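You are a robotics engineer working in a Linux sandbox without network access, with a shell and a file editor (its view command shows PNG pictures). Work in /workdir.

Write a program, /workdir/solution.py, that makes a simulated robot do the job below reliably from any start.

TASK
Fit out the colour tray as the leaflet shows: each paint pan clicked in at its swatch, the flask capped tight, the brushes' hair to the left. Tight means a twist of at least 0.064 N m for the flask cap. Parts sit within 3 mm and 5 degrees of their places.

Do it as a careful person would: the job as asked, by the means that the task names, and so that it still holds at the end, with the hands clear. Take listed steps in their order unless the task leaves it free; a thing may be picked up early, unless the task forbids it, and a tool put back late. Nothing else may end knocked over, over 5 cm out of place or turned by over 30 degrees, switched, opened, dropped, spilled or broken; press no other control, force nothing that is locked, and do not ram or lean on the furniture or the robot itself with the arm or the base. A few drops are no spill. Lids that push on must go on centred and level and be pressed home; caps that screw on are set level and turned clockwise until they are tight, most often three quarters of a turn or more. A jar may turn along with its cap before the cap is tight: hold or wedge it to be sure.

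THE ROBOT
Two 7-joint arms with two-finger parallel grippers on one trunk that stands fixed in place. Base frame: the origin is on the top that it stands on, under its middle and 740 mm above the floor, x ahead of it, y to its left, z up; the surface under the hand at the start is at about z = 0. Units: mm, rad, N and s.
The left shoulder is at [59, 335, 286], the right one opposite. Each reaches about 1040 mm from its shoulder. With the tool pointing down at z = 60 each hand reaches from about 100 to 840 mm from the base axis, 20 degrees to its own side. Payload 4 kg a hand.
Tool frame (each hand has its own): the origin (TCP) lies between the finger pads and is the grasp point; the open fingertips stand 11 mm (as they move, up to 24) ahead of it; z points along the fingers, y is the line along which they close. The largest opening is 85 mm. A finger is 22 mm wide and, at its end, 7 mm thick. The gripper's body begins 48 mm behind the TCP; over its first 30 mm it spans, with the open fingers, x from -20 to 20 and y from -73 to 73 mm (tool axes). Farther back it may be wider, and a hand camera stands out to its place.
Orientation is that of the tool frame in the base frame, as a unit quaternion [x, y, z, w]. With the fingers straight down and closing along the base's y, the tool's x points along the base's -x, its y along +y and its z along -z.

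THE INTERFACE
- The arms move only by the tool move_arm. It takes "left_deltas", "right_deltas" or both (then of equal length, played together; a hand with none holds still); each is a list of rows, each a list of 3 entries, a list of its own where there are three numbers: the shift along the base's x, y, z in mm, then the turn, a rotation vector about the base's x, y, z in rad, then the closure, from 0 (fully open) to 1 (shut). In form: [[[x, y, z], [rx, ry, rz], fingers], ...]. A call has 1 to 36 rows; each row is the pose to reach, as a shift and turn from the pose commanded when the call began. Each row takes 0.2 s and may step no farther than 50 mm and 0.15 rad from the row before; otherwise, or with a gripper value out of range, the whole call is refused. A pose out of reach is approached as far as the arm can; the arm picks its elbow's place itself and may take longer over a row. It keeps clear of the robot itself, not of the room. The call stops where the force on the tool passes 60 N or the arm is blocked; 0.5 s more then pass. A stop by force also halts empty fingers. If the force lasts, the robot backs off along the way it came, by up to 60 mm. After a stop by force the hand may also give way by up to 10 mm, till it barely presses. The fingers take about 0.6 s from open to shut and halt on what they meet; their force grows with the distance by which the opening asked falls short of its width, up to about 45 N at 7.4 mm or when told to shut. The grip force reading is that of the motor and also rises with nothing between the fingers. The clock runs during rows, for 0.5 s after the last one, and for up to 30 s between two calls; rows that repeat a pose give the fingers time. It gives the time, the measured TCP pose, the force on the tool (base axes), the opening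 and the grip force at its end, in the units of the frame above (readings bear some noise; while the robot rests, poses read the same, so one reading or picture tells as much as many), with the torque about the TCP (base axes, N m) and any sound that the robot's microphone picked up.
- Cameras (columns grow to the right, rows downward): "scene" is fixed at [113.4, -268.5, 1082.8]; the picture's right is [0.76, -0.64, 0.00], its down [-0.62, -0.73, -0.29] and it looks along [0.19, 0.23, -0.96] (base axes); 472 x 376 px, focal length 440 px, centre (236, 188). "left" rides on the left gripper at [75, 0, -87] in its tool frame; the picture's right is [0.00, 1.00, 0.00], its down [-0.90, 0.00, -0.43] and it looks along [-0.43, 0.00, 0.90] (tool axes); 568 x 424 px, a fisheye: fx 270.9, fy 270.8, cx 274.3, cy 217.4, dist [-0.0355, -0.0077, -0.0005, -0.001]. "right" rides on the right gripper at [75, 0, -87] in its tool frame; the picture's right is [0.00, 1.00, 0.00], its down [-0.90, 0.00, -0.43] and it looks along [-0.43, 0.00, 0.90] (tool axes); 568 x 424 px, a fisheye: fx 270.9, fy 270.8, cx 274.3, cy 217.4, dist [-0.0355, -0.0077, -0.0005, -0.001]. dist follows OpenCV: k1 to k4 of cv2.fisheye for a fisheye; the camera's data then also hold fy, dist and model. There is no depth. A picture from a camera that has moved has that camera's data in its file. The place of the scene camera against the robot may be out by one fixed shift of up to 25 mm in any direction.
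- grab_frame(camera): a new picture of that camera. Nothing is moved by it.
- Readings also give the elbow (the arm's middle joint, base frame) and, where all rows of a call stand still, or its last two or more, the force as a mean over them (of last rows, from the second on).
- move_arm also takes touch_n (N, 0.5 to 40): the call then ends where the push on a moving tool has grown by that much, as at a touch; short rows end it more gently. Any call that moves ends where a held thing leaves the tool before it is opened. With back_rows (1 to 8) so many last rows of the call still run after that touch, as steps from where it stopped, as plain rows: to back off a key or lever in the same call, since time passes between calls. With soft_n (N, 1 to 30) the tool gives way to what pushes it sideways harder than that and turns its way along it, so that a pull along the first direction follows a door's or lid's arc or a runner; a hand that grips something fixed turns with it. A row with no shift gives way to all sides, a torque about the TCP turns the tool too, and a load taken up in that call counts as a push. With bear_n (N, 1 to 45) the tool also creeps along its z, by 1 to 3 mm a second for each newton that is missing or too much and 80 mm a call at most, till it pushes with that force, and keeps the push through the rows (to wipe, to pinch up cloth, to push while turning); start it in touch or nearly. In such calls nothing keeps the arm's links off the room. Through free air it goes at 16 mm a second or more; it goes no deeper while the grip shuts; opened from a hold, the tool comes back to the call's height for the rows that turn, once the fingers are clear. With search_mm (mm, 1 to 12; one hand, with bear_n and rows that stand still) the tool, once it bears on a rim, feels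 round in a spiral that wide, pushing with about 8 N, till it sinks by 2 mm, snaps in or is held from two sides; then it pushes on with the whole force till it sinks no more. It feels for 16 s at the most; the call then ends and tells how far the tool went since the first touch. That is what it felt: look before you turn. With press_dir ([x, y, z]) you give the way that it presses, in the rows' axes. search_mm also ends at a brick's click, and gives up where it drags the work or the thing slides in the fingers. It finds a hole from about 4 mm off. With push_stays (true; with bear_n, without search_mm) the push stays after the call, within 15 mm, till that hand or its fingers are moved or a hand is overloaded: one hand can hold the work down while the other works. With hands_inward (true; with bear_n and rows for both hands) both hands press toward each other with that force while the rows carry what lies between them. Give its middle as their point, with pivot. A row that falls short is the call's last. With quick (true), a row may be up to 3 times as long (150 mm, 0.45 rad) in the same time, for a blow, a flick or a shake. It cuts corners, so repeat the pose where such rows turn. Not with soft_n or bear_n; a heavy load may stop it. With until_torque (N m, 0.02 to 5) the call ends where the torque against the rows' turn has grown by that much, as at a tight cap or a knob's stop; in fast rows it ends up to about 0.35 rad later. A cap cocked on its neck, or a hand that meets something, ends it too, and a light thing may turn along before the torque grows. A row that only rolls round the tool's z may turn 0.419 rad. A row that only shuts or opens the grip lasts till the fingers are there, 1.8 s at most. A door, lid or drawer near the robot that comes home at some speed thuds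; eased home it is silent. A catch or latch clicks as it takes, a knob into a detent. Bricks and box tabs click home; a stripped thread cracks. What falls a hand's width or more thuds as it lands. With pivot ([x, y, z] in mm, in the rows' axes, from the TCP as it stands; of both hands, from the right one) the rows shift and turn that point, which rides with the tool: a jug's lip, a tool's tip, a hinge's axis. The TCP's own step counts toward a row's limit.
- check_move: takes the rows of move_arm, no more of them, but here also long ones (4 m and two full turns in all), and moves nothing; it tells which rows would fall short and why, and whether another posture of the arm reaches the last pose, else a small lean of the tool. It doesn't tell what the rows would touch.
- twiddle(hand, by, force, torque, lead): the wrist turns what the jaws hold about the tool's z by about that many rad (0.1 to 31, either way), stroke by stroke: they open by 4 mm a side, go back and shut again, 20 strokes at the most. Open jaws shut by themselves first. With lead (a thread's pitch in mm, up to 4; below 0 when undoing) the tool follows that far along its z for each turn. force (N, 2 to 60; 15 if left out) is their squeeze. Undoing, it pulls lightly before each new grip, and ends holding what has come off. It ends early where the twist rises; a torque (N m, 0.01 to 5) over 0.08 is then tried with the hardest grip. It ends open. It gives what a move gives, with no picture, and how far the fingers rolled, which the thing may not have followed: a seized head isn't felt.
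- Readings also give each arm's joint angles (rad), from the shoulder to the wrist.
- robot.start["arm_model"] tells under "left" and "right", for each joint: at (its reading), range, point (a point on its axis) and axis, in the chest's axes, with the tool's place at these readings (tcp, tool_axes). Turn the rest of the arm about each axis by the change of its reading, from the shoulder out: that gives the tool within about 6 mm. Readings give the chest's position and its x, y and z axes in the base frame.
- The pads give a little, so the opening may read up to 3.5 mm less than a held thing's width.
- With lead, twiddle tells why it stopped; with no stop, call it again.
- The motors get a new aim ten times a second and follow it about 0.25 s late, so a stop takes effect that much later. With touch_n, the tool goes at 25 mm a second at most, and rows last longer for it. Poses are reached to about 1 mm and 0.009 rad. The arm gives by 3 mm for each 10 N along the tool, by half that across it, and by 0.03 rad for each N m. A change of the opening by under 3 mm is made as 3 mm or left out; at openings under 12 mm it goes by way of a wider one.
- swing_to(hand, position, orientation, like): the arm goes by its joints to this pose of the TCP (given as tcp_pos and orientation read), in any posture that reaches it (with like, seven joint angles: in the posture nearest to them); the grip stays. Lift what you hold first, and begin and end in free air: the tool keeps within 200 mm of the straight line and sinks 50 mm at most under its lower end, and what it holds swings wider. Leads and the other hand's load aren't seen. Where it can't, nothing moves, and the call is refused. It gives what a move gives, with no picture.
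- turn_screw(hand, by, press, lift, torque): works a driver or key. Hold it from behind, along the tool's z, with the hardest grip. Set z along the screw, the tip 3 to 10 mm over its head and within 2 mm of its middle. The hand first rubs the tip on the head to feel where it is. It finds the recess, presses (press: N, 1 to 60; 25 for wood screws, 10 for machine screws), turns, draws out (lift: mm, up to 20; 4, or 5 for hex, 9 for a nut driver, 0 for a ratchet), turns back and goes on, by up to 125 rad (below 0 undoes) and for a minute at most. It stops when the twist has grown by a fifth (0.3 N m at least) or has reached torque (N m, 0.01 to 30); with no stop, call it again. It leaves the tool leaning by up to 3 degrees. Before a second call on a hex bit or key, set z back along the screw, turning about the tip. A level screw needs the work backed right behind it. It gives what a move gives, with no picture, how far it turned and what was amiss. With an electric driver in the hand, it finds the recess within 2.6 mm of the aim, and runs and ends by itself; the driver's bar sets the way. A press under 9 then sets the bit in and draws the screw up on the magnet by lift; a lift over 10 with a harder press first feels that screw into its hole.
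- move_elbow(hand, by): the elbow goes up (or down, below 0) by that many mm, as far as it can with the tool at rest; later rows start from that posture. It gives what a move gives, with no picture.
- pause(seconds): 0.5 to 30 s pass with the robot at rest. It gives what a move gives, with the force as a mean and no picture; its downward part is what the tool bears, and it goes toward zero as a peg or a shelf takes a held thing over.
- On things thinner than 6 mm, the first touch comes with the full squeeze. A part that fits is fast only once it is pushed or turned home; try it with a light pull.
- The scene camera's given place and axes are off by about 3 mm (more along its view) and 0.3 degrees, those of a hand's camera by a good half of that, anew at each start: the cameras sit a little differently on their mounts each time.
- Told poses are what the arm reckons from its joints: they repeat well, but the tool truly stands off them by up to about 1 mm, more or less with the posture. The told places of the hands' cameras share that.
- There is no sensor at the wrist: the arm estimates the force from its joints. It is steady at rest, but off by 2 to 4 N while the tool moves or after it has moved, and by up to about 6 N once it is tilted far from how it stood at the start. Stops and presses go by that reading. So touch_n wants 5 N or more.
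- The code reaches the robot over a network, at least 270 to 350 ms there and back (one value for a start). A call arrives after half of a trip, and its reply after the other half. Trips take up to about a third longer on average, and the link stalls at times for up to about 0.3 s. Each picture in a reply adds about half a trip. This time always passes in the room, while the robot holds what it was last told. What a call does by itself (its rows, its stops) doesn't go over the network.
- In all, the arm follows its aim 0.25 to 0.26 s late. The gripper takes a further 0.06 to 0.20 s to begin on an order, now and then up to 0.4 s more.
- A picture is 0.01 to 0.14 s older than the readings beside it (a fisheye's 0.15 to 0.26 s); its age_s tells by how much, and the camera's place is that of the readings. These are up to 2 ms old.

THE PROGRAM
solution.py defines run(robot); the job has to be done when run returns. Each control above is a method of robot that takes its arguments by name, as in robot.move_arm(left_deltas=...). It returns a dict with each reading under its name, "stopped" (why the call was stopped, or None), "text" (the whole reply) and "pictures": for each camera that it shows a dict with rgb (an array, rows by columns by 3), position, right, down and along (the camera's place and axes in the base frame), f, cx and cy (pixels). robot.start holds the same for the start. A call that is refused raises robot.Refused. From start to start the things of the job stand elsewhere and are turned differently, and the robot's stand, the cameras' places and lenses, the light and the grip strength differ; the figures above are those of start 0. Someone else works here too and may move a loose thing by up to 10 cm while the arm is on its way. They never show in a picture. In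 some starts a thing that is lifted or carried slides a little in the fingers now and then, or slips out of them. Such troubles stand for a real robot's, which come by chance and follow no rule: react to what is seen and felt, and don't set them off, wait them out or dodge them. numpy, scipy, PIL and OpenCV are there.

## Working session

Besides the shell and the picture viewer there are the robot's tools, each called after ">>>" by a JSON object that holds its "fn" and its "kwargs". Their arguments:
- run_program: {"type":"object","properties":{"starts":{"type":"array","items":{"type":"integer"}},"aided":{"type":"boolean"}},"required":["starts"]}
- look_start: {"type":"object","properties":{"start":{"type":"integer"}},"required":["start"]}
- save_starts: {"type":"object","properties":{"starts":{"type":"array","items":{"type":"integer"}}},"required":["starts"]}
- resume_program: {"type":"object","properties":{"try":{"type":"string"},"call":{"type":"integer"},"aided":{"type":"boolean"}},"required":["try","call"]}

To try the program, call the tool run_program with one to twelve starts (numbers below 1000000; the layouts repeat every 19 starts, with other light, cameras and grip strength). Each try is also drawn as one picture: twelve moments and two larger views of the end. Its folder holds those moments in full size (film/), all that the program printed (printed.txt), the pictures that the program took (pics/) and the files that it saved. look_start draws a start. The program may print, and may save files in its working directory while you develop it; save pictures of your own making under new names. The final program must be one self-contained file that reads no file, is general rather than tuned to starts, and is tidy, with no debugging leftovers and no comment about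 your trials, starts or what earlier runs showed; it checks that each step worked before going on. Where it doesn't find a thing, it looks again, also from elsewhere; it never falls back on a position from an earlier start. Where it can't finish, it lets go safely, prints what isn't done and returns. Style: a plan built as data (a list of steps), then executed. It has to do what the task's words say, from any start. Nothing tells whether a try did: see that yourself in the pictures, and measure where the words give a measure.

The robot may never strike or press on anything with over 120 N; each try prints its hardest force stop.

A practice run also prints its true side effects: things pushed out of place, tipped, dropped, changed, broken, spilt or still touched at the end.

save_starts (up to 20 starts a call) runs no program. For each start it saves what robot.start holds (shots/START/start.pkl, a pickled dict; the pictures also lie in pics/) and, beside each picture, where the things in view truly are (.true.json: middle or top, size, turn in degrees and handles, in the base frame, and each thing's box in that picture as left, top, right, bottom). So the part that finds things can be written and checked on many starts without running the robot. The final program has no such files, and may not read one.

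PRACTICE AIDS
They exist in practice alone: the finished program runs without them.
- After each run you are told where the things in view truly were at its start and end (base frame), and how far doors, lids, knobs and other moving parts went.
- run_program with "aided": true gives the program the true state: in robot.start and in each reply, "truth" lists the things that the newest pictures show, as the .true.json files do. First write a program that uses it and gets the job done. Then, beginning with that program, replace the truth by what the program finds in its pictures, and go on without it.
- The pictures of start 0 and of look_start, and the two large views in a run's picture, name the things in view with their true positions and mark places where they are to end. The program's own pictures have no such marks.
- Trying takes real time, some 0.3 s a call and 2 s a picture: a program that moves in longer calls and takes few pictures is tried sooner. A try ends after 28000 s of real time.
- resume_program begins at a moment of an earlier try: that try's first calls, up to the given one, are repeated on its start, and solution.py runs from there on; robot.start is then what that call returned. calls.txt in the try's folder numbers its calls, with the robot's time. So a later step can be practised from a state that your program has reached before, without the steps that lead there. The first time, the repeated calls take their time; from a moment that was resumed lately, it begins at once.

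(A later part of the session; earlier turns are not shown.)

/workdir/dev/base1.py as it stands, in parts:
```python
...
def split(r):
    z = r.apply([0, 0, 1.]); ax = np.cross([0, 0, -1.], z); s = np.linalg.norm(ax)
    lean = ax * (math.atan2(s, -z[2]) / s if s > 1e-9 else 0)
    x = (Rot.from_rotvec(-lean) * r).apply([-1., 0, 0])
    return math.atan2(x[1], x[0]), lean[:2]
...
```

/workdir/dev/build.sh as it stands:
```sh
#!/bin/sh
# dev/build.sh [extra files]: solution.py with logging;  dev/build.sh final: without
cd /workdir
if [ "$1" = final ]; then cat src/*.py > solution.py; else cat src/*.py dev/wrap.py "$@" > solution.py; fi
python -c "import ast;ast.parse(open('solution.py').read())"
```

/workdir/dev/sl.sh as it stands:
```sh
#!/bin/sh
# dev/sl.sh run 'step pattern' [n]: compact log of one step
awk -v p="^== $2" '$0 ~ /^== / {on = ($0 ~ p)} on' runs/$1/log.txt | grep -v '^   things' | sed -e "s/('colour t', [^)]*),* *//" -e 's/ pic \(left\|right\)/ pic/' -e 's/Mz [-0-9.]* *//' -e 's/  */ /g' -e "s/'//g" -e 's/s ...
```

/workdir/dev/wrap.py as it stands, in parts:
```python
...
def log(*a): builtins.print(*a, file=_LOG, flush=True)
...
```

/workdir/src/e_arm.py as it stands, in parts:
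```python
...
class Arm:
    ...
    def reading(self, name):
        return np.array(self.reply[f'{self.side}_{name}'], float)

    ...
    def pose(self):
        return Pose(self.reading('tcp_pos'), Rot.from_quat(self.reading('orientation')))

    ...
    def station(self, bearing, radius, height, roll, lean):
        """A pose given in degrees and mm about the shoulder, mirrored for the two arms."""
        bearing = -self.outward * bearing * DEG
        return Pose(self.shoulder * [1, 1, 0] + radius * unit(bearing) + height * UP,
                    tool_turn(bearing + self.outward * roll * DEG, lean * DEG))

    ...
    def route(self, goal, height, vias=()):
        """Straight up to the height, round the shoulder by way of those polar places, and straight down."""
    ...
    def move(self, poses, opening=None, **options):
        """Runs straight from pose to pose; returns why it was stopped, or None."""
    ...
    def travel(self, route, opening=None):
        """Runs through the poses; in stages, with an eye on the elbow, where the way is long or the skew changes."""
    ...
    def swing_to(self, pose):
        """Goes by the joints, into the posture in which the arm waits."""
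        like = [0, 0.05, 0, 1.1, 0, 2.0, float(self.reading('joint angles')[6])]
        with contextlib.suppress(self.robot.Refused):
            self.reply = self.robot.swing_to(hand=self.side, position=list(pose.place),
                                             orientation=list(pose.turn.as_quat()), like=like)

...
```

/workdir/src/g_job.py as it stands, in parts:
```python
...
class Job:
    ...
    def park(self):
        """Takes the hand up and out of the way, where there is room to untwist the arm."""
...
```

>>> {"fn": "run_program", "kwargs": {"starts": [1033,1057], "aided": true}}

```text
start 1033: the program ran to its end; ended at 973 s after 541 calls; force stops 0; side effects: none; picture: runs/026_start1033/film.png
truly, at the start (base frame, mm): colour tray middle [241.0, -28.0, 17.0], turned 180.0 degrees; square water flask middle [303.0, -232.0, 26.0], turned 5.0 degrees; brass dipper cup middle [389.0, -264.0, 14.0], turned -175.0 degrees; brass dipper cup middle [548.0, -466.0, 14.0], turned 74.0 degrees; putty eraser middle [467.0, -135.0, 8.0], turned 45.0 degrees; china mixing tile middle [320.0, -445.0, 8.0], turned 66.0 degrees; red pocket brush middle [514.0, -11.0, 16.0], turned -84.0 degrees; blue pocket brush middle [477.0, -15.0, 16.0], turned -84.0 degrees; yellow paint pan middle [397.0, 205.0, 6.0], turned -125.0 degrees; orange paint pan middle [152.0, 218.0, 6.0], turned 69.0 degrees; red paint pan middle [497.0, 113.0, 6.0], turned -67.0 degrees; pink paint pan middle [246.0, 127.0, 6.0], turned -55.0 degrees; purple paint pan middle [494.0, 248.0, 6.0], turned -10.0 degrees; blue paint pan middle [136.0, 120.0, 6.0], turned 1.0 degrees; teal paint pan middle [191.0, 120.0, 6.0], turned -110.0 degrees; green paint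 pan middle [467.0, 192.0, 6.0], turned 38.0 degrees
truly, at the end (base frame, mm): colour tray middle [242.0, -26.0, 17.0], turned 179.0 degrees; square water flask middle [179.0, -85.0, 40.0], turned 87.0 degrees; brass dipper cup middle [119.0, -84.0, 29.0], turned -165.0 degrees; brass dipper cup middle [120.0, -27.0, 28.0], turned -63.0 degrees; putty eraser middle [180.0, -27.0, 22.0], turned -1.0 degrees; china mixing tile middle [148.0, 35.0, 22.0], turned 179.0 degrees; red pocket brush middle [296.0, 23.0, 29.0], turned 179.0 degrees; blue pocket brush middle [297.0, 52.0, 29.0], turned 179.0 degrees; yellow paint pan middle [373.0, -83.0, 20.0], turned 179.0 degrees; orange paint pan middle [344.0, -83.0, 20.0], turned 0.0 degrees; red paint pan middle [315.0, -82.0, 20.0], turned 179.0 degrees; pink paint pan middle [286.0, -82.0, 20.0], turned 179.0 degrees; purple paint pan middle [257.0, -81.0, 20.0], turned 179.0 degrees; blue paint pan middle [228.0, -81.0, 20.0], turned 0.0 degrees; teal paint pan middle [374.0, -29.0, 20.0], turned -1.0 degrees; green paint pan middle [345.0, -29.0, 20.0], turned -1.0 degrees
back cup: test drop
flask: test drop

start 1057: the program ran to its end; ended at 1501 s after 1065 calls; force stops 0; side effects: none; picture: runs/026_start1057/film.png
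truly, at the start (base frame, mm): colour tray middle [242.0, -96.0, 17.0], turned -90.0 degrees; square water flask middle [-27.0, -106.0, 26.0], turned -45.0 degrees; brass dipper cup middle [301.0, -319.0, 14.0], turned -92.0 degrees; brass dipper cup middle [484.0, -338.0, 14.0], turned 24.0 degrees; putty eraser middle [407.0, -242.0, 8.0], turned 77.0 degrees; china mixing tile middle [132.0, -494.0, 8.0], turned 26.0 degrees; red pocket brush middle [410.0, -80.0, 16.0], turned -91.0 degrees; blue pocket brush middle [373.0, -79.0, 16.0], turned -91.0 degrees; yellow paint pan middle [374.0, 81.0, 6.0], turned 103.0 degrees; orange paint pan middle [-1.0, 218.0, 6.0], turned 139.0 degrees; red paint pan middle [277.0, 189.0, 6.0], turned -80.0 degrees; pink paint pan middle [169.0, 126.0, 6.0], turned -143.0 degrees; purple paint pan middle [447.0, 249.0, 6.0], turned -59.0 degrees; blue paint pan middle [99.0, 82.0, 6.0], turned 108.0 degrees; teal paint pan middle [155.0, 211.0, 6.0], turned 28.0 degrees; green paint pan middle [361.0, 203.0, 6.0], turned 70.0 degrees
truly, at the end (base frame, mm): colour tray middle [240.0, -91.0, 17.0], turned -89.0 degrees; square water flask middle [-27.0, -106.0, 26.0], turned -45.0 degrees; brass dipper cup middle [302.0, -212.0, 28.0], turned -1.0 degrees; brass dipper cup middle [228.0, -129.0, 38.0], turned 33.0 degrees; putty eraser middle [242.0, -154.0, 22.0], turned 91.0 degrees; china mixing tile middle [380.0, -400.0, 8.0], turned -180.0 degrees; red pocket brush middle [410.0, -80.0, 16.0], turned -91.0 degrees; blue pocket brush middle [373.0, -79.0, 16.0], turned -91.0 degrees; yellow paint pan middle [292.0, 42.0, 20.0], turned 91.0 degrees; orange paint pan middle [293.0, 13.0, 20.0], turned -90.0 degrees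; red paint pan middle [293.0, -16.0, 20.0], turned -89.0 degrees; pink paint pan middle [294.0, -45.0, 20.0], turned 91.0 degrees; purple paint pan middle [294.0, -74.0, 20.0], turned -89.0 degrees; blue paint pan middle [295.0, -103.0, 20.0], turned 90.0 degrees; teal paint pan middle [238.0, 41.0, 20.0], turned 91.0 degrees; green paint pan middle [239.0, 12.0, 20.0], turned 91.0 degrees
grey pan: test drop
front cup: test drop
time cap
```

```bash
cd /workdir; python dev/sum.py 026
```

```text
026_start1033 ["['front cup']"] survey 53s | yellow 33s l S 4.6 | orange 42s l>-23 l S 4.7 | red 18s l 0.1 | pink 39s l S 0.7 | purple 26s l 1.2 | blue 24s r 1.1 | teal 37s r S 0.7 | green 25s l 1.2 | buff 22s l 1.0 | umber 22s l S 4.7 | grey 28s r S 4.5 | black 27s r S 3.8 | eraser 25s r S 0.2 | mixing tile 23s r -0.3 | back cup 68s r !#224 test drop! look F l S -1.6 | front cup 265s look F- look F- look F- look F- look F- look F- look F- look look look look look look look look look r 0.0 | flask 57s r !#466 test drop! look F r -0.1 | flask cap 84s r>-23 r T0.360 3.1 | red brush 22s r -0.9 | blue brush 24s r -0.6 | cpu 119
026_start1057 ['flask -24,-105 q70/1?', '[]'] survey 49s | yellow 31s l S 3.6 | orange 42s l>-23 l 1.4 | red 18s l S 4.7 | pink 25s r S 4.5 | purple 22s l 1.5 | blue 19s l 0.3 | teal 36s l>-23 l S 5.0 | green 16s l 1.2 | buff 24s l S 1.2 | umber 17s l 0.2 | grey 142s l>-42 !#181 test drop! look F l>-32 l>-32 look F l S 4.4 | black 16s l 1.5 | eraser 15s l -0.1 | mixing tile 676s r>-36 LEANT#336 LEANT#337 LEANT#339 LEANT#340 UNTW r>0 UNTW r>0 UNTW r>0 UNTW r>0 UNTW r>0 UNTW r>0 UNTW r>0 UNTW r>0 UNTW r>0 UNTW r>0 UNTW r>0 | back cup 28s UNTW r -0.6 | front cup 316s UNTW r>0 #897 heard: thud !#897 test drop! UNTW UNTW look F- look F- look F- look look F- look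 F- look F- look F- look F- look UNTW look look look look !#1064 !! time cap! | cpu 390
```

```bash
cd /workdir && W=250 dev/sl.sh 026_start1057 'mixing tile' 62 | grep -v ' pic ' | sed -e 's/\[hardest.*N, stops so far: [0-9]*\]//' -e 's/hardest press of base, trunk or arm so far//' | cut -c1-250
```

```text
== mixing tile cpu 55
#280 483.1 l 20 [369.6 329.3 520.1] [-25. 0.1] w 44.5 F [ 1.3 -0.8 -0.1] q [ 46 2 50 65 -2 113 -151]
 vias [array([240., -0., 520., 138., -36.])]
 take [ 132.6 -493.3 0. ] 26.3 (100, 48) q1.00 3 right w 48 lean -36 staged
#282 487.4 r 6 [ 345.4 -242.6 519.6] [ 85.8 -16.3] w 61.2 F [ 3.3 -1. 0.1] q [ 47 -4 42 72 -13 107 -103]
#283 491.9 r 18 [ 184.1 -452.8 197.2] [ 50.2 -36.6] w 61.2 F [2.3 0.7 0. ] q [ 28 -42 88 134 9 58 -81]
#284 494.8 r move_elbow0 {hand: right, by: 150} [ 184.4 -452.7 197.6] [ 50.2 -36. ] w 61.2 F [ 2. -0.6 0.1] [right hand out of reach, approached as far as the arm can: row 1] q [ 43 -14 128 134 -15 63 -36]
#285 496.4 r 4 [ 122.1 -498.8 109.9] [ 26.1 -36.5] w 61.2 F [ 3. -0.1 0.7] q [ 35 -31 143 139 -11 41 -35]
#286 498.5 r move_elbow0 {hand: right, by: 150} [ 122.1 -498.9 110.3] [ 26.1 -36.2] w 61.2 F [ 3. -0.2 -0.2] [right hand out of reach, approached as far as the arm can: row 1] q [ 57 -26 173 138 -25 47 -14]
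#287 499.9 r 3 [ 121.5 -498.4 50.4] [ 26.3 -36. ] w 61.2 F [ 2.2 -0.4 0.9] q [ 50 -40 162 140 -22 30 -17]
 sight ([ 133.9 -493. 0. ] 26.1, share 0.66, array([ 2., 1., 25.]))
#289 502.3 r 2 {touch_n: 12} [ 122.6 -498.9 24.9] [ 26.3 -36. ] w 61.2 F [ 2.4 -0.5 0.1] q [ 48 -46 160 141 -19 24 -19]
#290 503.7 r 1 [ 122.6 -498.8 25. ] [ 26.3 -35.9] w 47.9 F [ 2.8 -0.4 0.9] q [ 48 -46 160 141 -19 24 -19]
 vias [array([240., -33., 181., 138., -36.])]
#291 check right hand would fall short: row 18, 19, 20, 21 (row 18: joint 1 at its end (1 is at the shoulder); short by 36.0 mm and 0.052 rad; another posture of the arm reaches the last pose)
 vias [array([269., -33., 181., 138., -36.])]
#292 check right hand would fall short: row 18, 19, 20, 21 (row 18: joint 1 at its end (1 is at the shoulder); short by 37.0 mm and 0.052 rad; another posture of the arm reaches the last pose)
 vias [array([240., -33., 71., 138., -36.])]
#293 check right hand would fall short: row 18, 19, 20, 21 (row 18: joint 1 at its end (1 is at the shoulder); short by 35.0 mm and 0.052 rad; another posture of the arm reaches the last pose)
 vias [array([269., -33., 71., 138., -36.])]
#294 check right hand would fall short: row 18, 19, 20, 21 (row 18: joint 1 at its end (1 is at the shoulder); short by 37.0 mm and 0.052 rad; another posture of the arm reaches the last pose)
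 vias [array([ 240., -112., 175., 138., -36.]), array([240., 41., 175., 138., -36.])]
#295 check right hand would fall short: row 18, 19, 20, 21, 22, 23 (row 18: joint 1 at its end (1 is at the shoulder); short by 38.0 mm and 0.052 rad; another posture of the arm reaches the last pose)
 vias [array([240., -35., 175., 138., -36.])]
#296 check right hand would fall short: row 18, 19, 20, 21 (row 18: joint 1 at its end (1 is at the shoulder); short by 35.0 mm and 0.035 rad; another posture of the arm reaches the last pose)
 vias [array([240., 41., 175., 138., -36.])]
#297 check right hand would fall short: row 16, 17, 18, 19, 20, 21 (row 16: joint 1 at its end (1 is at the shoulder); short by 38.0 mm and 0.035 rad; another posture of the arm reaches the last pose)
 vias [array([269., -35., 175., 138., -36.])]
#298 check right hand would fall short: row 18, 19, 20, 21 (row 18: joint 1 at its end (1 is at the shoulder); short by 37.0 mm and 0.052 rad; another posture of the arm reaches the last pose)
 vias [array([240., -33., 175., 138., -36.])]
#299 check right hand would fall short: row 19, 20, 21, 22, 23 (row 19: joint 1 at its end (1 is at the shoulder); short by 39.0 mm and 0.052 rad; another posture of the arm reaches the last pose)
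 vias [array([269., -33., 175., 138., -36.])]
#300 check right hand would fall short: row 19, 20, 21, 22, 23 (row 19: joint 1 at its end (1 is at the shoulder); short by 42.0 mm and 0.052 rad; another posture of the arm reaches the last pose)
 vias [array([269., 47., 175., 138., -36.])]
#301 check right hand would fall short: row 14, 15, 16, 17, 18, 19, 20, 21 (row 14: joint 1 at its end (1 is at the shoulder); short by 48.0 mm and 0.052 rad; another posture of the arm reaches the last pose)
 vias [array([240., -33., 65., 138., -36.])]
#302 check right hand would fall short: row 19, 20, 21, 22, 23 (row 19: joint 1 at its end (1 is at the shoulder); short by 39.0 mm and 0.052 rad; another posture of the arm reaches the last pose)
 vias [array([240., -35., 175., 138., -36.])]
#303 check right hand would fall short: row 19, 20, 21, 22 (row 19: joint 1 at its end (1 is at the shoulder); short by 13.0 mm and 0.0 rad; another posture of the arm reaches the last pose)
 vias [array([269., -35., 175., 138., -36.])]
#304 check right hand would fall short: row 19, 20, 21, 22 (row 19: joint 1 at its end (1 is at the shoulder); short by 14.0 mm and 0.0 rad; another posture of the arm reaches the last pose)
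 vias [array([269., 41., 175., 138., -36.])]
#305 check right hand would fall short: row 16, 17, 18, 19, 20, 21 (row 16: joint 1 at its end (1 is at the shoulder); short by 27.0 mm and 0.052 rad; another posture of the arm reaches the last pose)
 vias [array([ 240., -112., 175., 138., -36.]), array([240., 41., 175., 138., -36.])]
#306 check right hand would fall short: row 19, 20, 21, 22, 23, 24 (row 19: joint 1 at its end (1 is at the shoulder); short by 19.0 mm and 0.035 rad; another posture of the arm reaches the last pose)
 vias [array([240., -33., 175., 138., -36.])]
#307 check right hand would fall short: row 19, 20, 21, 22, 23 (row 19: joint 1 at its end (1 is at the shoulder); short by 19.0 mm and 0.0 rad; another posture of the arm reaches the last pose)
 vias [array([269., -33., 175., 138., -36.])]
#308 check right hand would fall short: row 19, 20, 21, 22, 23 (row 19: joint 1 at its end (1 is at the shoulder); short by 22.0 mm and 0.0 rad; another posture of the arm reaches the last pose)
 vias [array([269., 47., 175., 138., -36.])]
#309 check right hand would fall short: row 14, 15, 16, 17, 18, 19, 20, 21, 22 (row 14: joint 1 at its end (1 is at the shoulder); short by 25.0 mm and 0.052 rad; another posture of the arm reaches the last pose
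 vias [array([240., -33., 65., 138., -36.])]
#310 check right hand would fall short: row 19, 20, 21, 22, 23 (row 19: joint 1 at its end (1 is at the shoulder); short by 19.0 mm and 0.017 rad; another posture of the arm reaches the last pose)
 vias [array([ 240., -112., 175., 138., -36.]), array([240., 74., 175., 138., -36.])]
#311 check right hand would fall short: row 15, 16, 17, 18, 19, 20, 21, 22, 23, 24, 25, 26, 27, 28, 29, 30, 31 (row 15: joint 1 at its end (1 is at the shoulder); short by 44.0 mm and 0.262 rad; another posture 
 vias [array([240., 55., 175., 138., -36.])]
#312 check right hand would fall short: row 13, 14, 15, 16, 17, 18, 19, 20, 21, 22, 23, 24, 25, 26, 27, 28, 29, 30 (row 13: joint 1 at its end (1 is at the shoulder); short by 6.0 mm and 0.052 rad; another postu
 vias [array([240., 74., 175., 138., -36.])]
#313 check right hand would fall short: row 12, 13, 14, 15, 16, 17, 18, 19, 20, 21, 22, 23, 24, 25, 26, 27, 28, 29 (row 12: joint 1 at its end (1 is at the shoulder); short by 5.0 mm and 0.035 rad; another postu
 vias [array([269., 74., 175., 138., -36.])]
#314 check right hand would fall short: row 12, 13, 14, 15, 16, 17, 18, 19, 20, 21, 22, 23, 24, 25, 26, 27, 28 (row 12: joint 1 at its end (1 is at the shoulder); short by 39.0 mm and 0.209 rad; another posture 
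```

```bash
cd /workdir && W=330 dev/sl.sh 026_start1057 'mixing tile' 2000 | grep -v ' pic \|vias' | awk '/ check /{c++; last=$0; next} {if(c) print "   ("c" checks) " substr(last,1,150); c=0; print}' | sed -e 's/hardest press of base, trunk or arm so far//' -e 's/right hand out of reach, approached as far as the arm can/OOR/' | sed -n 14,62p | cut -c1-260
```

```text
#332 559.5 r 8 [ 208.9 -401.5 147.7] [ 65.2 -35.9] w 47.9 F [ 2. -0.9 -1.9] q [ 70 -21 139 141 -15 49 -33]
#333 561.1 r move_elbow0 {hand: right, by: 150} [ 209. -401.2 147.6] [ 65.2 -35.9] w 47.9 F [ 1.4 -1. -1.5] [OOR: row 1] q [ 81 -18 155 140 -19 51 -25]
#334 563.5 r 8 [ 255. -397.3 123.3] [-234.7 -35.8] w 47.9 F [ 0.1 -0.1 -0.9] q [112 -36 140 121 7 62 -32]
#335 565.1 r move_elbow0 {hand: right, by: 150} [ 254.9 -397.4 123.9] [-234.9 -35.8] w 47.9 F [ 0.9 -1.4 -0.8] [OOR: row 1] q [124 -32 158 120 -1 62 -20]
#336 567.5 r 8 [ 393. -399.2 65.2] [-180. -36.3] w 47.9 F [ 1.7 0.9 -2.9] [the right forearm leant on something, up to 12 N] q [149 -55 144 91 28 80 -16]
#337 569.4 r move_elbow0 {hand: right, by: 150} [ 392.3 -399.5 64.8] [-179.9 -36.2] w 47.9 F [ 0.3 -2.3 -1.3] [OOR: row 1, the right forearm leant on something, up to 4 N] q [163 -50 169 91 12 75 0]
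#338 570.6 r 2 [ 392.8 -399.9 46. ] [-180. -35.9] w 47.9 F [ 0.3 -2. -0.2] q [161 -52 166 91 15 73 -2]
#339 572.6 r 1 {touch_n: 6} [ 392. -400.8 25.2] [-180. -35.9] w 47.9 F [ 1.6 -1.4 2.3] row 1: touch [the right forearm leant on something, up to 23 N] q [159 -55 163 92 18 71 -4]
#340 574.0 r 2 [ 392.9 -400.5 60. ] [-179.9 -35.7] w 59.5 F [ 1.1 -1.1 0.4] [the right forearm leant on something, up to 15 N] q [155 -52 156 92 20 76 -8]
#342 577.6 r 12 [ 369.6 -329.1 520.1] [-172. -0.1] w 59.5 F [ 0.5 -0.8 -0.4] q [127 -2 126 65 2 113 8]
#343 584.3 r swing_to0 {hand: right, position: [np.float64(370.0), np.float64(-330.0), np.float64(520.0)], orientation: [np.float64(-0.9976053846496602), np.float64(-0.0691628261279384), np.float64(0.0), np.float64(0.0)], like: [0, 0.05, 0, 1.1, 0, 2.0, 0.152]
 take [ 380. -400. 0.] 180.0 (100, 48) q0.95 2 right w 48 lean 0 staged
#345 588.1 r 13 [ 379.5 -399.7 53.2] [-180.1 0.2] w 62.6 F [ 1.2 -0.7 -0.6] q [140 -33 148 129 38 26 -22]
 sight ([ 381.3 -400.8 0. ] 179.8, share 0.98, array([ 1., 1., 25.]))
#347 590.5 r 2 {touch_n: 12} [ 381.6 -401.3 28.5] [-180.2 -0.3] w 62.6 F [ 1.5 -1.2 1. ] q [145 -36 154 128 40 22 -24]
#348 591.9 r 1 [ 381.5 -401.4 28.7] [-180.1 -0.3] w 47.9 F [ 1.8 -2. 0.8] q [145 -36 154 128 40 22 -24]
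   (32 checks) #380 check right hand would fall short: row 11, 12, 13, 14, 15, 16, 17, 18, 19 (row 11: joint 1 at its end (1 is at the shoulder); short by 17.0 mm an
#382 633.0 r 6 [ 379.9 -399.9 48.5] [-180. 0.3] w 47.9 F [ 1.3 0. -0.1] q [141 -33 150 129 38 25 -22]
#383 635.1 r 1 {touch_n: 6} [ 379.7 -399.8 28.8] [-180. 0.1] w 47.9 F [ 0.2 -1.9 1. ] row 1: touch q [144 -36 154 129 42 22 -26]
#384 636.5 r 2 [ 380.2 -400.4 64.6] [-180. 0.3] w 59.5 F [ 1.8 -1.1 -1.4] q [138 -31 145 128 36 29 -21]
#385 637.9 r move_elbow0 {hand: right, by: 150} [ 380.1 -399.9 64.1] [-180. 0.2] w 59.5 F [ 1. -1.6 0.4] [OOR: row 1] q [143 -30 153 128 28 26 -12]
#387 641.5 r 12 [ 369.2 -330. 519.2] [-167.8 0.1] w 59.5 F [ 1.3 -0.5 0.8] q [129 -2 130 65 1 112 13]
#388 648.2 r swing_to0 {hand: right, position: [np.float64(370.0), np.float64(-330.0), np.float64(520.0)], orientation: [np.float64(-0.9941854227266369), np.float64(-0.10768168478371064), np.float64(0.0), np.float64(0.0)], like: [0, 0.05, 0, 1.1, 0, 2.0, 0.243
 take [ 380. -400. 0.] 180.0 (100, 48) q1.04 2 right w 48 lean 0 staged
#390 652.0 r 13 [ 379.3 -399.7 53.5] [-180. -0.3] w 59.5 F [ 1.2 -1.1 0.5] q [138 -33 146 128 39 28 -23]
 sight ([ 380. -400. 0.] 179.8, share 0.99, array([ 1., 1., 25.]))
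#392 654.3 r 2 {touch_n: 12} [ 380.3 -400.4 27.6] [-180. -0.2] w 59.5 F [ 1.4 -1.5 1.4] q [144 -36 154 129 42 22 -26]
#393 655.7 r 1 [ 380.3 -400.5 27.9] [-180. -0.2] w 47.9 F [ 1.8 -1. 1.5] q [144 -36 154 129 42 22 -26]
   (32 checks) #425 check right hand would fall short: row 19, 20, 21, 22, 23, 24, 25, 26, 27, 28, 29, 30, 31, 32, 33, 34, 35 (row 19: joint 1 at its end (1 is at th
#427 686.8 r 6 [ 379.9 -399.6 47.4] [-179.9 0.3] w 47.9 F [ 1.3 -1.4 0.3] q [140 -33 149 129 40 26 -24]
#428 688.8 r 1 {touch_n: 6} [ 380.1 -399.9 28. ] [-180. 0.2] w 47.9 F [2.1 0.2 1.4] row 1: touch q [143 -36 153 129 44 22 -27]
#429 690.2 r 2 [ 379.7 -399.9 63. ] [-180. 0.3] w 59.5 F [ 2.1 -0.2 0.4] q [137 -32 145 128 38 29 -23]
#430 691.7 r move_elbow0 {hand: right, by: 150} [ 380.4 -399.7 63.4] [-180. 0.2] w 59.5 F [ 1. -1.6 0.4] [OOR: row 1] q [143 -30 152 128 30 27 -14]
#432 695.2 r 12 [ 370.3 -329.9 519.2] [-168. 0.1] w 59.5 F [ 1.1 -0.7 0.3] q [127 -2 128 65 2 112 13]
#433 701.9 r swing_to0 {hand: right, position: [np.float64(370.0), np.float64(-330.0), np.float64(520.0)], orientation: [np.float64(-0.9943478527699774), np.float64(-0.10617131294156373), np.float64(0.0), np.float64(0.0)], like: [0, 0.05, 0, 1.1, 0, 2.0, 0.234
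 take [ 380. -400. 0.] 180.0 (100, 48) q1.05 2 right w 48 lean 0 staged
#435 705.7 r 13 [ 379.6 -400.3 53.5] [-179.9 0.1] w 59.5 F [ 1.3 -1.2 0.4] q [138 -33 146 129 40 27 -24]
 sight ([ 380. -400. 0.] 180.0, share 0.97, array([ 3., 1., 25.]))
#437 708.0 r 2 {touch_n: 12} [ 379.8 -399.7 26.9] [-179.9 0.1] w 59.5 F [ 2. -1.2 1.6] q [143 -37 152 129 45 22 -29]
#438 709.4 r 1 [ 379.8 -399.7 27.3] [-179.9 0.2] w 47.9 F [ 2. -1.2 1.7] q [142 -36 152 129 45 22 -29]
   (32 checks) #470 check right hand would fall short: row 19, 20, 21, 22, 23, 24, 25, 26, 27, 28, 29, 30, 31, 32, 33, 34, 35 (row 19: joint 1 at its end (1 is at th
#472 740.2 r 6 [ 379.7 -400.3 47.6] [-180.3 -0.1] w 47.9 F [ 0.7 -0.1 -0.4] q [140 -34 148 129 41 26 -25]
#473 742.1 r 1 {touch_n: 6} [ 380. -400.1 27.3] [-180.3 -0.2] w 47.9 F [ 1.2 -0.5 2.6] row 1: touch q [143 -36 152 129 45 23 -29]
#474 743.5 r 2 [ 379.6 -399.8 62.6] [-180.2 0. ] w 59.5 F [ 1.4 -0.6 -0.3] q [137 -32 144 128 39 29 -24]
#475 745.0 r move_elbow0 {hand: right, by: 150} [ 379.6 -400.1 62.1] [-180.3 -0.1] w 59.5 F [ 1.8 -0.3 0.6] [OOR: row 1] q [143 -30 152 128 31 27 -16]
#477 748.6 r 12 [ 369.8 -329.9 519.7] [-168.3 -0.1] w 59.5 F [ 2. -1.4 -0.4] q [128 -2 129 65 2 112 12]
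#478 755.2 r swing_to0 {hand: right, position: [np.float64(370.0), np.float64(-330.0), np.float64(520.0)], orientation: [np.float64(-0.9947275590734457), np.float64(-0.10255283135918117), np.float64(0.0), np.float64(0.0)], like: [0, 0.05, 0, 1.1, 0, 2.0, 0.225
 take [ 380. -400. 0.] 180.0 (100, 48) q1.04 2 right w 48 lean 0 staged
#480 759.0 r 13 [ 379.5 -399.1 53.4] [-179.7 0.1] w 59.5 F [ 1.4 -0.8 0.4] q [141 -32 150 129 37 26 -21]
```

```bash
cd /workdir && for r in 021_start29 021_start22 026_start1057; do grep -B1 swing_to runs/$r/log.txt | grep -v '^--' | sed -e "s/{'hand.*'like'/like/" -e 's/F \[[^]]*\]//' | cut -c1-260 | head -6; echo; done; grep -n -A3 swing runs/026_start1057/calls.txt | head -8 | cut -c1-400; ls runs/026_start1057
```

```text
#245 347.1 l 20  [369.8 330.  519.3] [-34.2   0.2] w 40.8  Mz -0.26   q [  72   12   97   65  -13  115 -126]
#246 352.4 l swing_to0 like: [0, 0.05, 0, 1.1, 0, 2.0, -2.21]} [369.6 330.4 519.8] [-33.8  -0.1] w 40.8  Mz -0.17   q [   6    2    7   64    0  112 -145]

#790 1418.6 l 1  [370.6 330.4 520.8] [-69.1   0.1] w 85.1  Mz -0.07  ['stops so far: 2'] q [ 109   -4  103   65    5  113 -114]
#791 1424.8 l swing_to0 like: [0, 0.05, 0, 1.1, 0, 2.0, -1.995]} [369.9 330.2 519.9] [-69.1   0.1] w 85.1  Mz 0.14  ['stops so far: 2'] q [   1    2    1   64    0  112 -110]
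#992 1805.3 r 9  [ 370.  -329.8  519.3] [-75.2   0.3] w 85.1  Mz 0.15  ['stops so far: 2'] q [138  -2 139  65   1 112 107]
#993 1812.5 r swing_to0 like: [0, 0.05, 0, 1.1, 0, 2.0, 1.871]} [ 370.4 -330.1  520. ] [-75.   0.] w 85.1  Mz 0.05  ['stops so far: 2'] q [121  -3 119  65   3 113 104]
#999 1821.4 r 10  [ 369.1 -330.   519.6] [-56.6   0.1] w 85.1  Mz -0.03  ['stops so far: 2'] q [133  -2 134  65   1 112 125]
#1000 1828.4 r swing_to0 like: [0, 0.05, 0, 1.1, 0, 2.0, 2.187]} [ 370.8 -329.7  520.2] [-56.6  -0.1] w 85.1  Mz 0.05  ['stops so far: 2'] q [124  -2 123  65   2 112 123]

#342 577.6 r 12  [ 369.6 -329.1  520.1] [-172.    -0.1] w 59.5  Mz 0.08   q [127  -2 126  65   2 113   8]
#343 584.3 r swing_to0 like: [0, 0.05, 0, 1.1, 0, 2.0, 0.152]} [ 370.3 -329.5  520.1] [-172.    -0.1] w 59.5  Mz 0.0   q [122  -2 121  65   2 113   8]
#387 641.5 r 12  [ 369.2 -330.   519.2] [-167.8    0.1] w 59.5  Mz 0.02   q [129  -2 130  65   1 112  13]
#388 648.2 r swing_to0 like: [0, 0.05, 0, 1.1, 0, 2.0, 0.243]} [ 370.1 -329.7  520.4] [-167.8    0.3] w 59.5  Mz 0.03   q [119  -2 119  65   2 112  12]
#432 695.2 r 12  [ 370.3 -329.9  519.2] [-168.     0.1] w 59.5  Mz 0.05   q [127  -2 128  65   2 112  13]
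#433 701.9 r swing_to0 like: [0, 0.05, 0, 1.1, 0, 2.0, 0.234]} [ 370.3 -329.7  520.7] [-167.8   -0.1] w 59.5  Mz 0.0   q [118  -3 116  65   3 113  11]

343:343 584.3 s swing_to
344-344 584.7 s check_move
345-345 588.1 s move_arm
346-346 588.4 s grab_frame
--
388:388 648.2 s swing_to
389-389 648.6 s check_move
390-390 652.0 s move_arm
calls.txt
film
film.png
held.pkl
log.txt
pics
printed.txt
solution.py
```

```bash
cd /workdir && cat > dev/h_roll.py <<'E'

def _run(robot):
    job = Job(robot); arm = job.arm = job.arms[0]
    job.park()
    def swing(pose, *like):
        try:
            arm.reply = robot.swing_to(hand='right', position=list(map(float, pose.place)), orientation=list(map(float, pose.turn.as_quat())), like=[*np.radians(like), float(arm.reading('joint angles')[6])])
            log('   like', like, arm.reply['text'].split('\n')[0][:200])
        except robot.Refused as e: log('refused', like, e)
    P = arm.station(0, 310, 520, -180, 0); arm.travel(arm.route(P, 100))
    swing(P, 70, 0, 70, 64, 0, 112); swing(P, 135, -2, 135, 64, 0, 112)
    swing(P, 0, 3, 0, 64, 0, 112)
    swing(P, 65, 3, 65, 64, 0, 112); swing(P, 0, 3, 0, 64, 0, 112)
    swing(P, 70, 0, 70, 64, 0, 112); swing(P, 135, -2, 135, 64, 0, 112)
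    Q = arm.station(0, 400, 480, -180, 0)
    swing(Q, 0, 14, 0, 58, 0, 108)
    arm.move([P]); arm.move([Q])
E
dev/build.sh dev/h_roll.py
```

```text
(no output)
```

>>> {"fn": "run_program", "kwargs": {"starts": [1057], "aided": true}}

```text
start 1057: the program ran to its end; ended at 51 s after 14 calls; force stops 0; side effects: none; picture: runs/027_start1057/film.png
truly, at the start (base frame, mm): colour tray middle [242.0, -96.0, 17.0], turned -90.0 degrees; square water flask middle [-27.0, -106.0, 26.0], turned -45.0 degrees; brass dipper cup middle [301.0, -319.0, 14.0], turned -92.0 degrees; brass dipper cup middle [484.0, -338.0, 14.0], turned 24.0 degrees; putty eraser middle [407.0, -242.0, 8.0], turned 77.0 degrees; china mixing tile middle [132.0, -494.0, 8.0], turned 26.0 degrees; red pocket brush middle [410.0, -80.0, 16.0], turned -91.0 degrees; blue pocket brush middle [373.0, -79.0, 16.0], turned -91.0 degrees; yellow paint pan middle [374.0, 81.0, 6.0], turned 103.0 degrees; orange paint pan middle [-1.0, 218.0, 6.0], turned 139.0 degrees; red paint pan middle [277.0, 189.0, 6.0], turned -80.0 degrees; pink paint pan middle [169.0, 126.0, 6.0], turned -143.0 degrees; purple paint pan middle [447.0, 249.0, 6.0], turned -59.0 degrees; blue paint pan middle [99.0, 82.0, 6.0], turned 108.0 degrees; teal paint pan middle [155.0, 211.0, 6.0], turned 28.0 degrees; green paint pan middle [361.0, 203.0, 6.0], turned 70.0 degrees
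truly, at the end (base frame, mm): colour tray middle [242.0, -96.0, 17.0], turned -90.0 degrees; square water flask middle [-27.0, -106.0, 26.0], turned -45.0 degrees; brass dipper cup middle [301.0, -319.0, 14.0], turned -92.0 degrees; brass dipper cup middle [484.0, -338.0, 14.0], turned 24.0 degrees; putty eraser middle [407.0, -242.0, 8.0], turned 77.0 degrees; china mixing tile middle [132.0, -494.0, 8.0], turned 26.0 degrees; red pocket brush middle [410.0, -80.0, 16.0], turned -91.0 degrees; blue pocket brush middle [373.0, -79.0, 16.0], turned -91.0 degrees; yellow paint pan middle [374.0, 81.0, 6.0], turned 103.0 degrees; orange paint pan middle [-1.0, 218.0, 6.0], turned 139.0 degrees; red paint pan middle [277.0, 189.0, 6.0], turned -80.0 degrees; pink paint pan middle [169.0, 126.0, 6.0], turned -143.0 degrees; purple paint pan middle [447.0, 249.0, 6.0], turned -59.0 degrees; blue paint pan middle [99.0, 82.0, 6.0], turned 108.0 degrees; teal paint pan middle [155.0, 211.0, 6.0], turned 28.0 degrees; green paint pan middle [361.0, 203.0, 6.0], turned 70.0 degrees
```

```bash
cd /workdir && sed -e "s/{'hand.*'like'[^}]*}//" -e 's/F \[[^]]*\]//' $(ls -d runs/0*_start1057 | tail -1)/log.txt | cut -c1-250
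```

```text
#1 3.3 r move_elbow0 {'hand': 'right', 'by': 150} [ 498.6 -318.   268.9] [0. 0.] w 85.3  Mz 0.06  ['right hand out of reach, approached as far as the arm can: row 1'] q [-11  20 -18  89   6  71 172]
#3 5.8 r 7  [ 369.7 -329.4  520. ] [-25.   -0.4] w 85.3  Mz 0.09   q [-13   3 -15  63   1 112 154]
#4 10.7 r 20  [ 369.8 -330.1  519.9] [-180.    0.] w 85.3  Mz 0.16   q [ -7   2  -7  63   0 113   0]
#5 15.1 r swing_to0  [ 369.9 -330.1  519.9] [-179.9    0.1] w 85.3  Mz 0.16   q [ 60   2  67  65  -2 113   5]
   like (70, 0, 70, 64, 0, 112) time_s: 15.1
#6 18.9 r swing_to0  [ 369.6 -330.2  519.9] [-180.1    0.2] w 85.3  Mz 0.07   q [123  -2 124  65   2 112   1]
   like (135, -2, 135, 64, 0, 112) time_s: 18.9
#7 25.5 r swing_to0  [ 370. -330.  520.] [-179.8    0.2] w 85.3  Mz 0.02   q [120  -2 119  65   2 112   0]
   like (0, 3, 0, 64, 0, 112) time_s: 25.5
#8 29.3 r swing_to0  [ 370.  -330.1  520.6] [-180.2    0.1] w 85.3  Mz 0.17   q [ 58   2  63  65  -2 113   4]
   like (65, 3, 65, 64, 0, 112) time_s: 29.3
#9 33.1 r swing_to0  [ 370.5 -329.7  520.1] [-180.1   -0.1] w 85.3  Mz 0.0   q [  3   2   4  63   0 113   0]
   like (0, 3, 0, 64, 0, 112) time_s: 33.1
#10 37.1 r swing_to0  [ 370.5 -330.1  520.1] [-180.1   -0.1] w 85.3  Mz 0.04   q [ 59   3  65  65  -2 113   4]
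   like (70, 0, 70, 64, 0, 112) time_s: 37.1
#11 41.0 r swing_to0  [ 370.3 -330.   520.1] [-180.2   -0.2] w 85.3  Mz 0.23   q [122  -3 121  65   2 113   0]
   like (135, -2, 135, 64, 0, 112) time_s: 41.0
#12 47.5 r swing_to0  [ 459.6 -330.   479.9] [-180.2   -0.1] w 85.3  Mz -0.03   q [  1  13   2  58   0 107   0]
   like (0, 14, 0, 58, 0, 108) time_s: 47.5
#13 49.0 r 3  [ 370.  -329.8  520.1] [-179.8    0.3] w 85.3  Mz 0.1   q [  1   2   1  64   0 112   0]
#14 50.4 r 3  [ 460.7 -330.   479.9] [-180.1   -0.3] w 85.3  Mz 0.06   q [  1  14   2  58   0 108   0]
cpu 1
```

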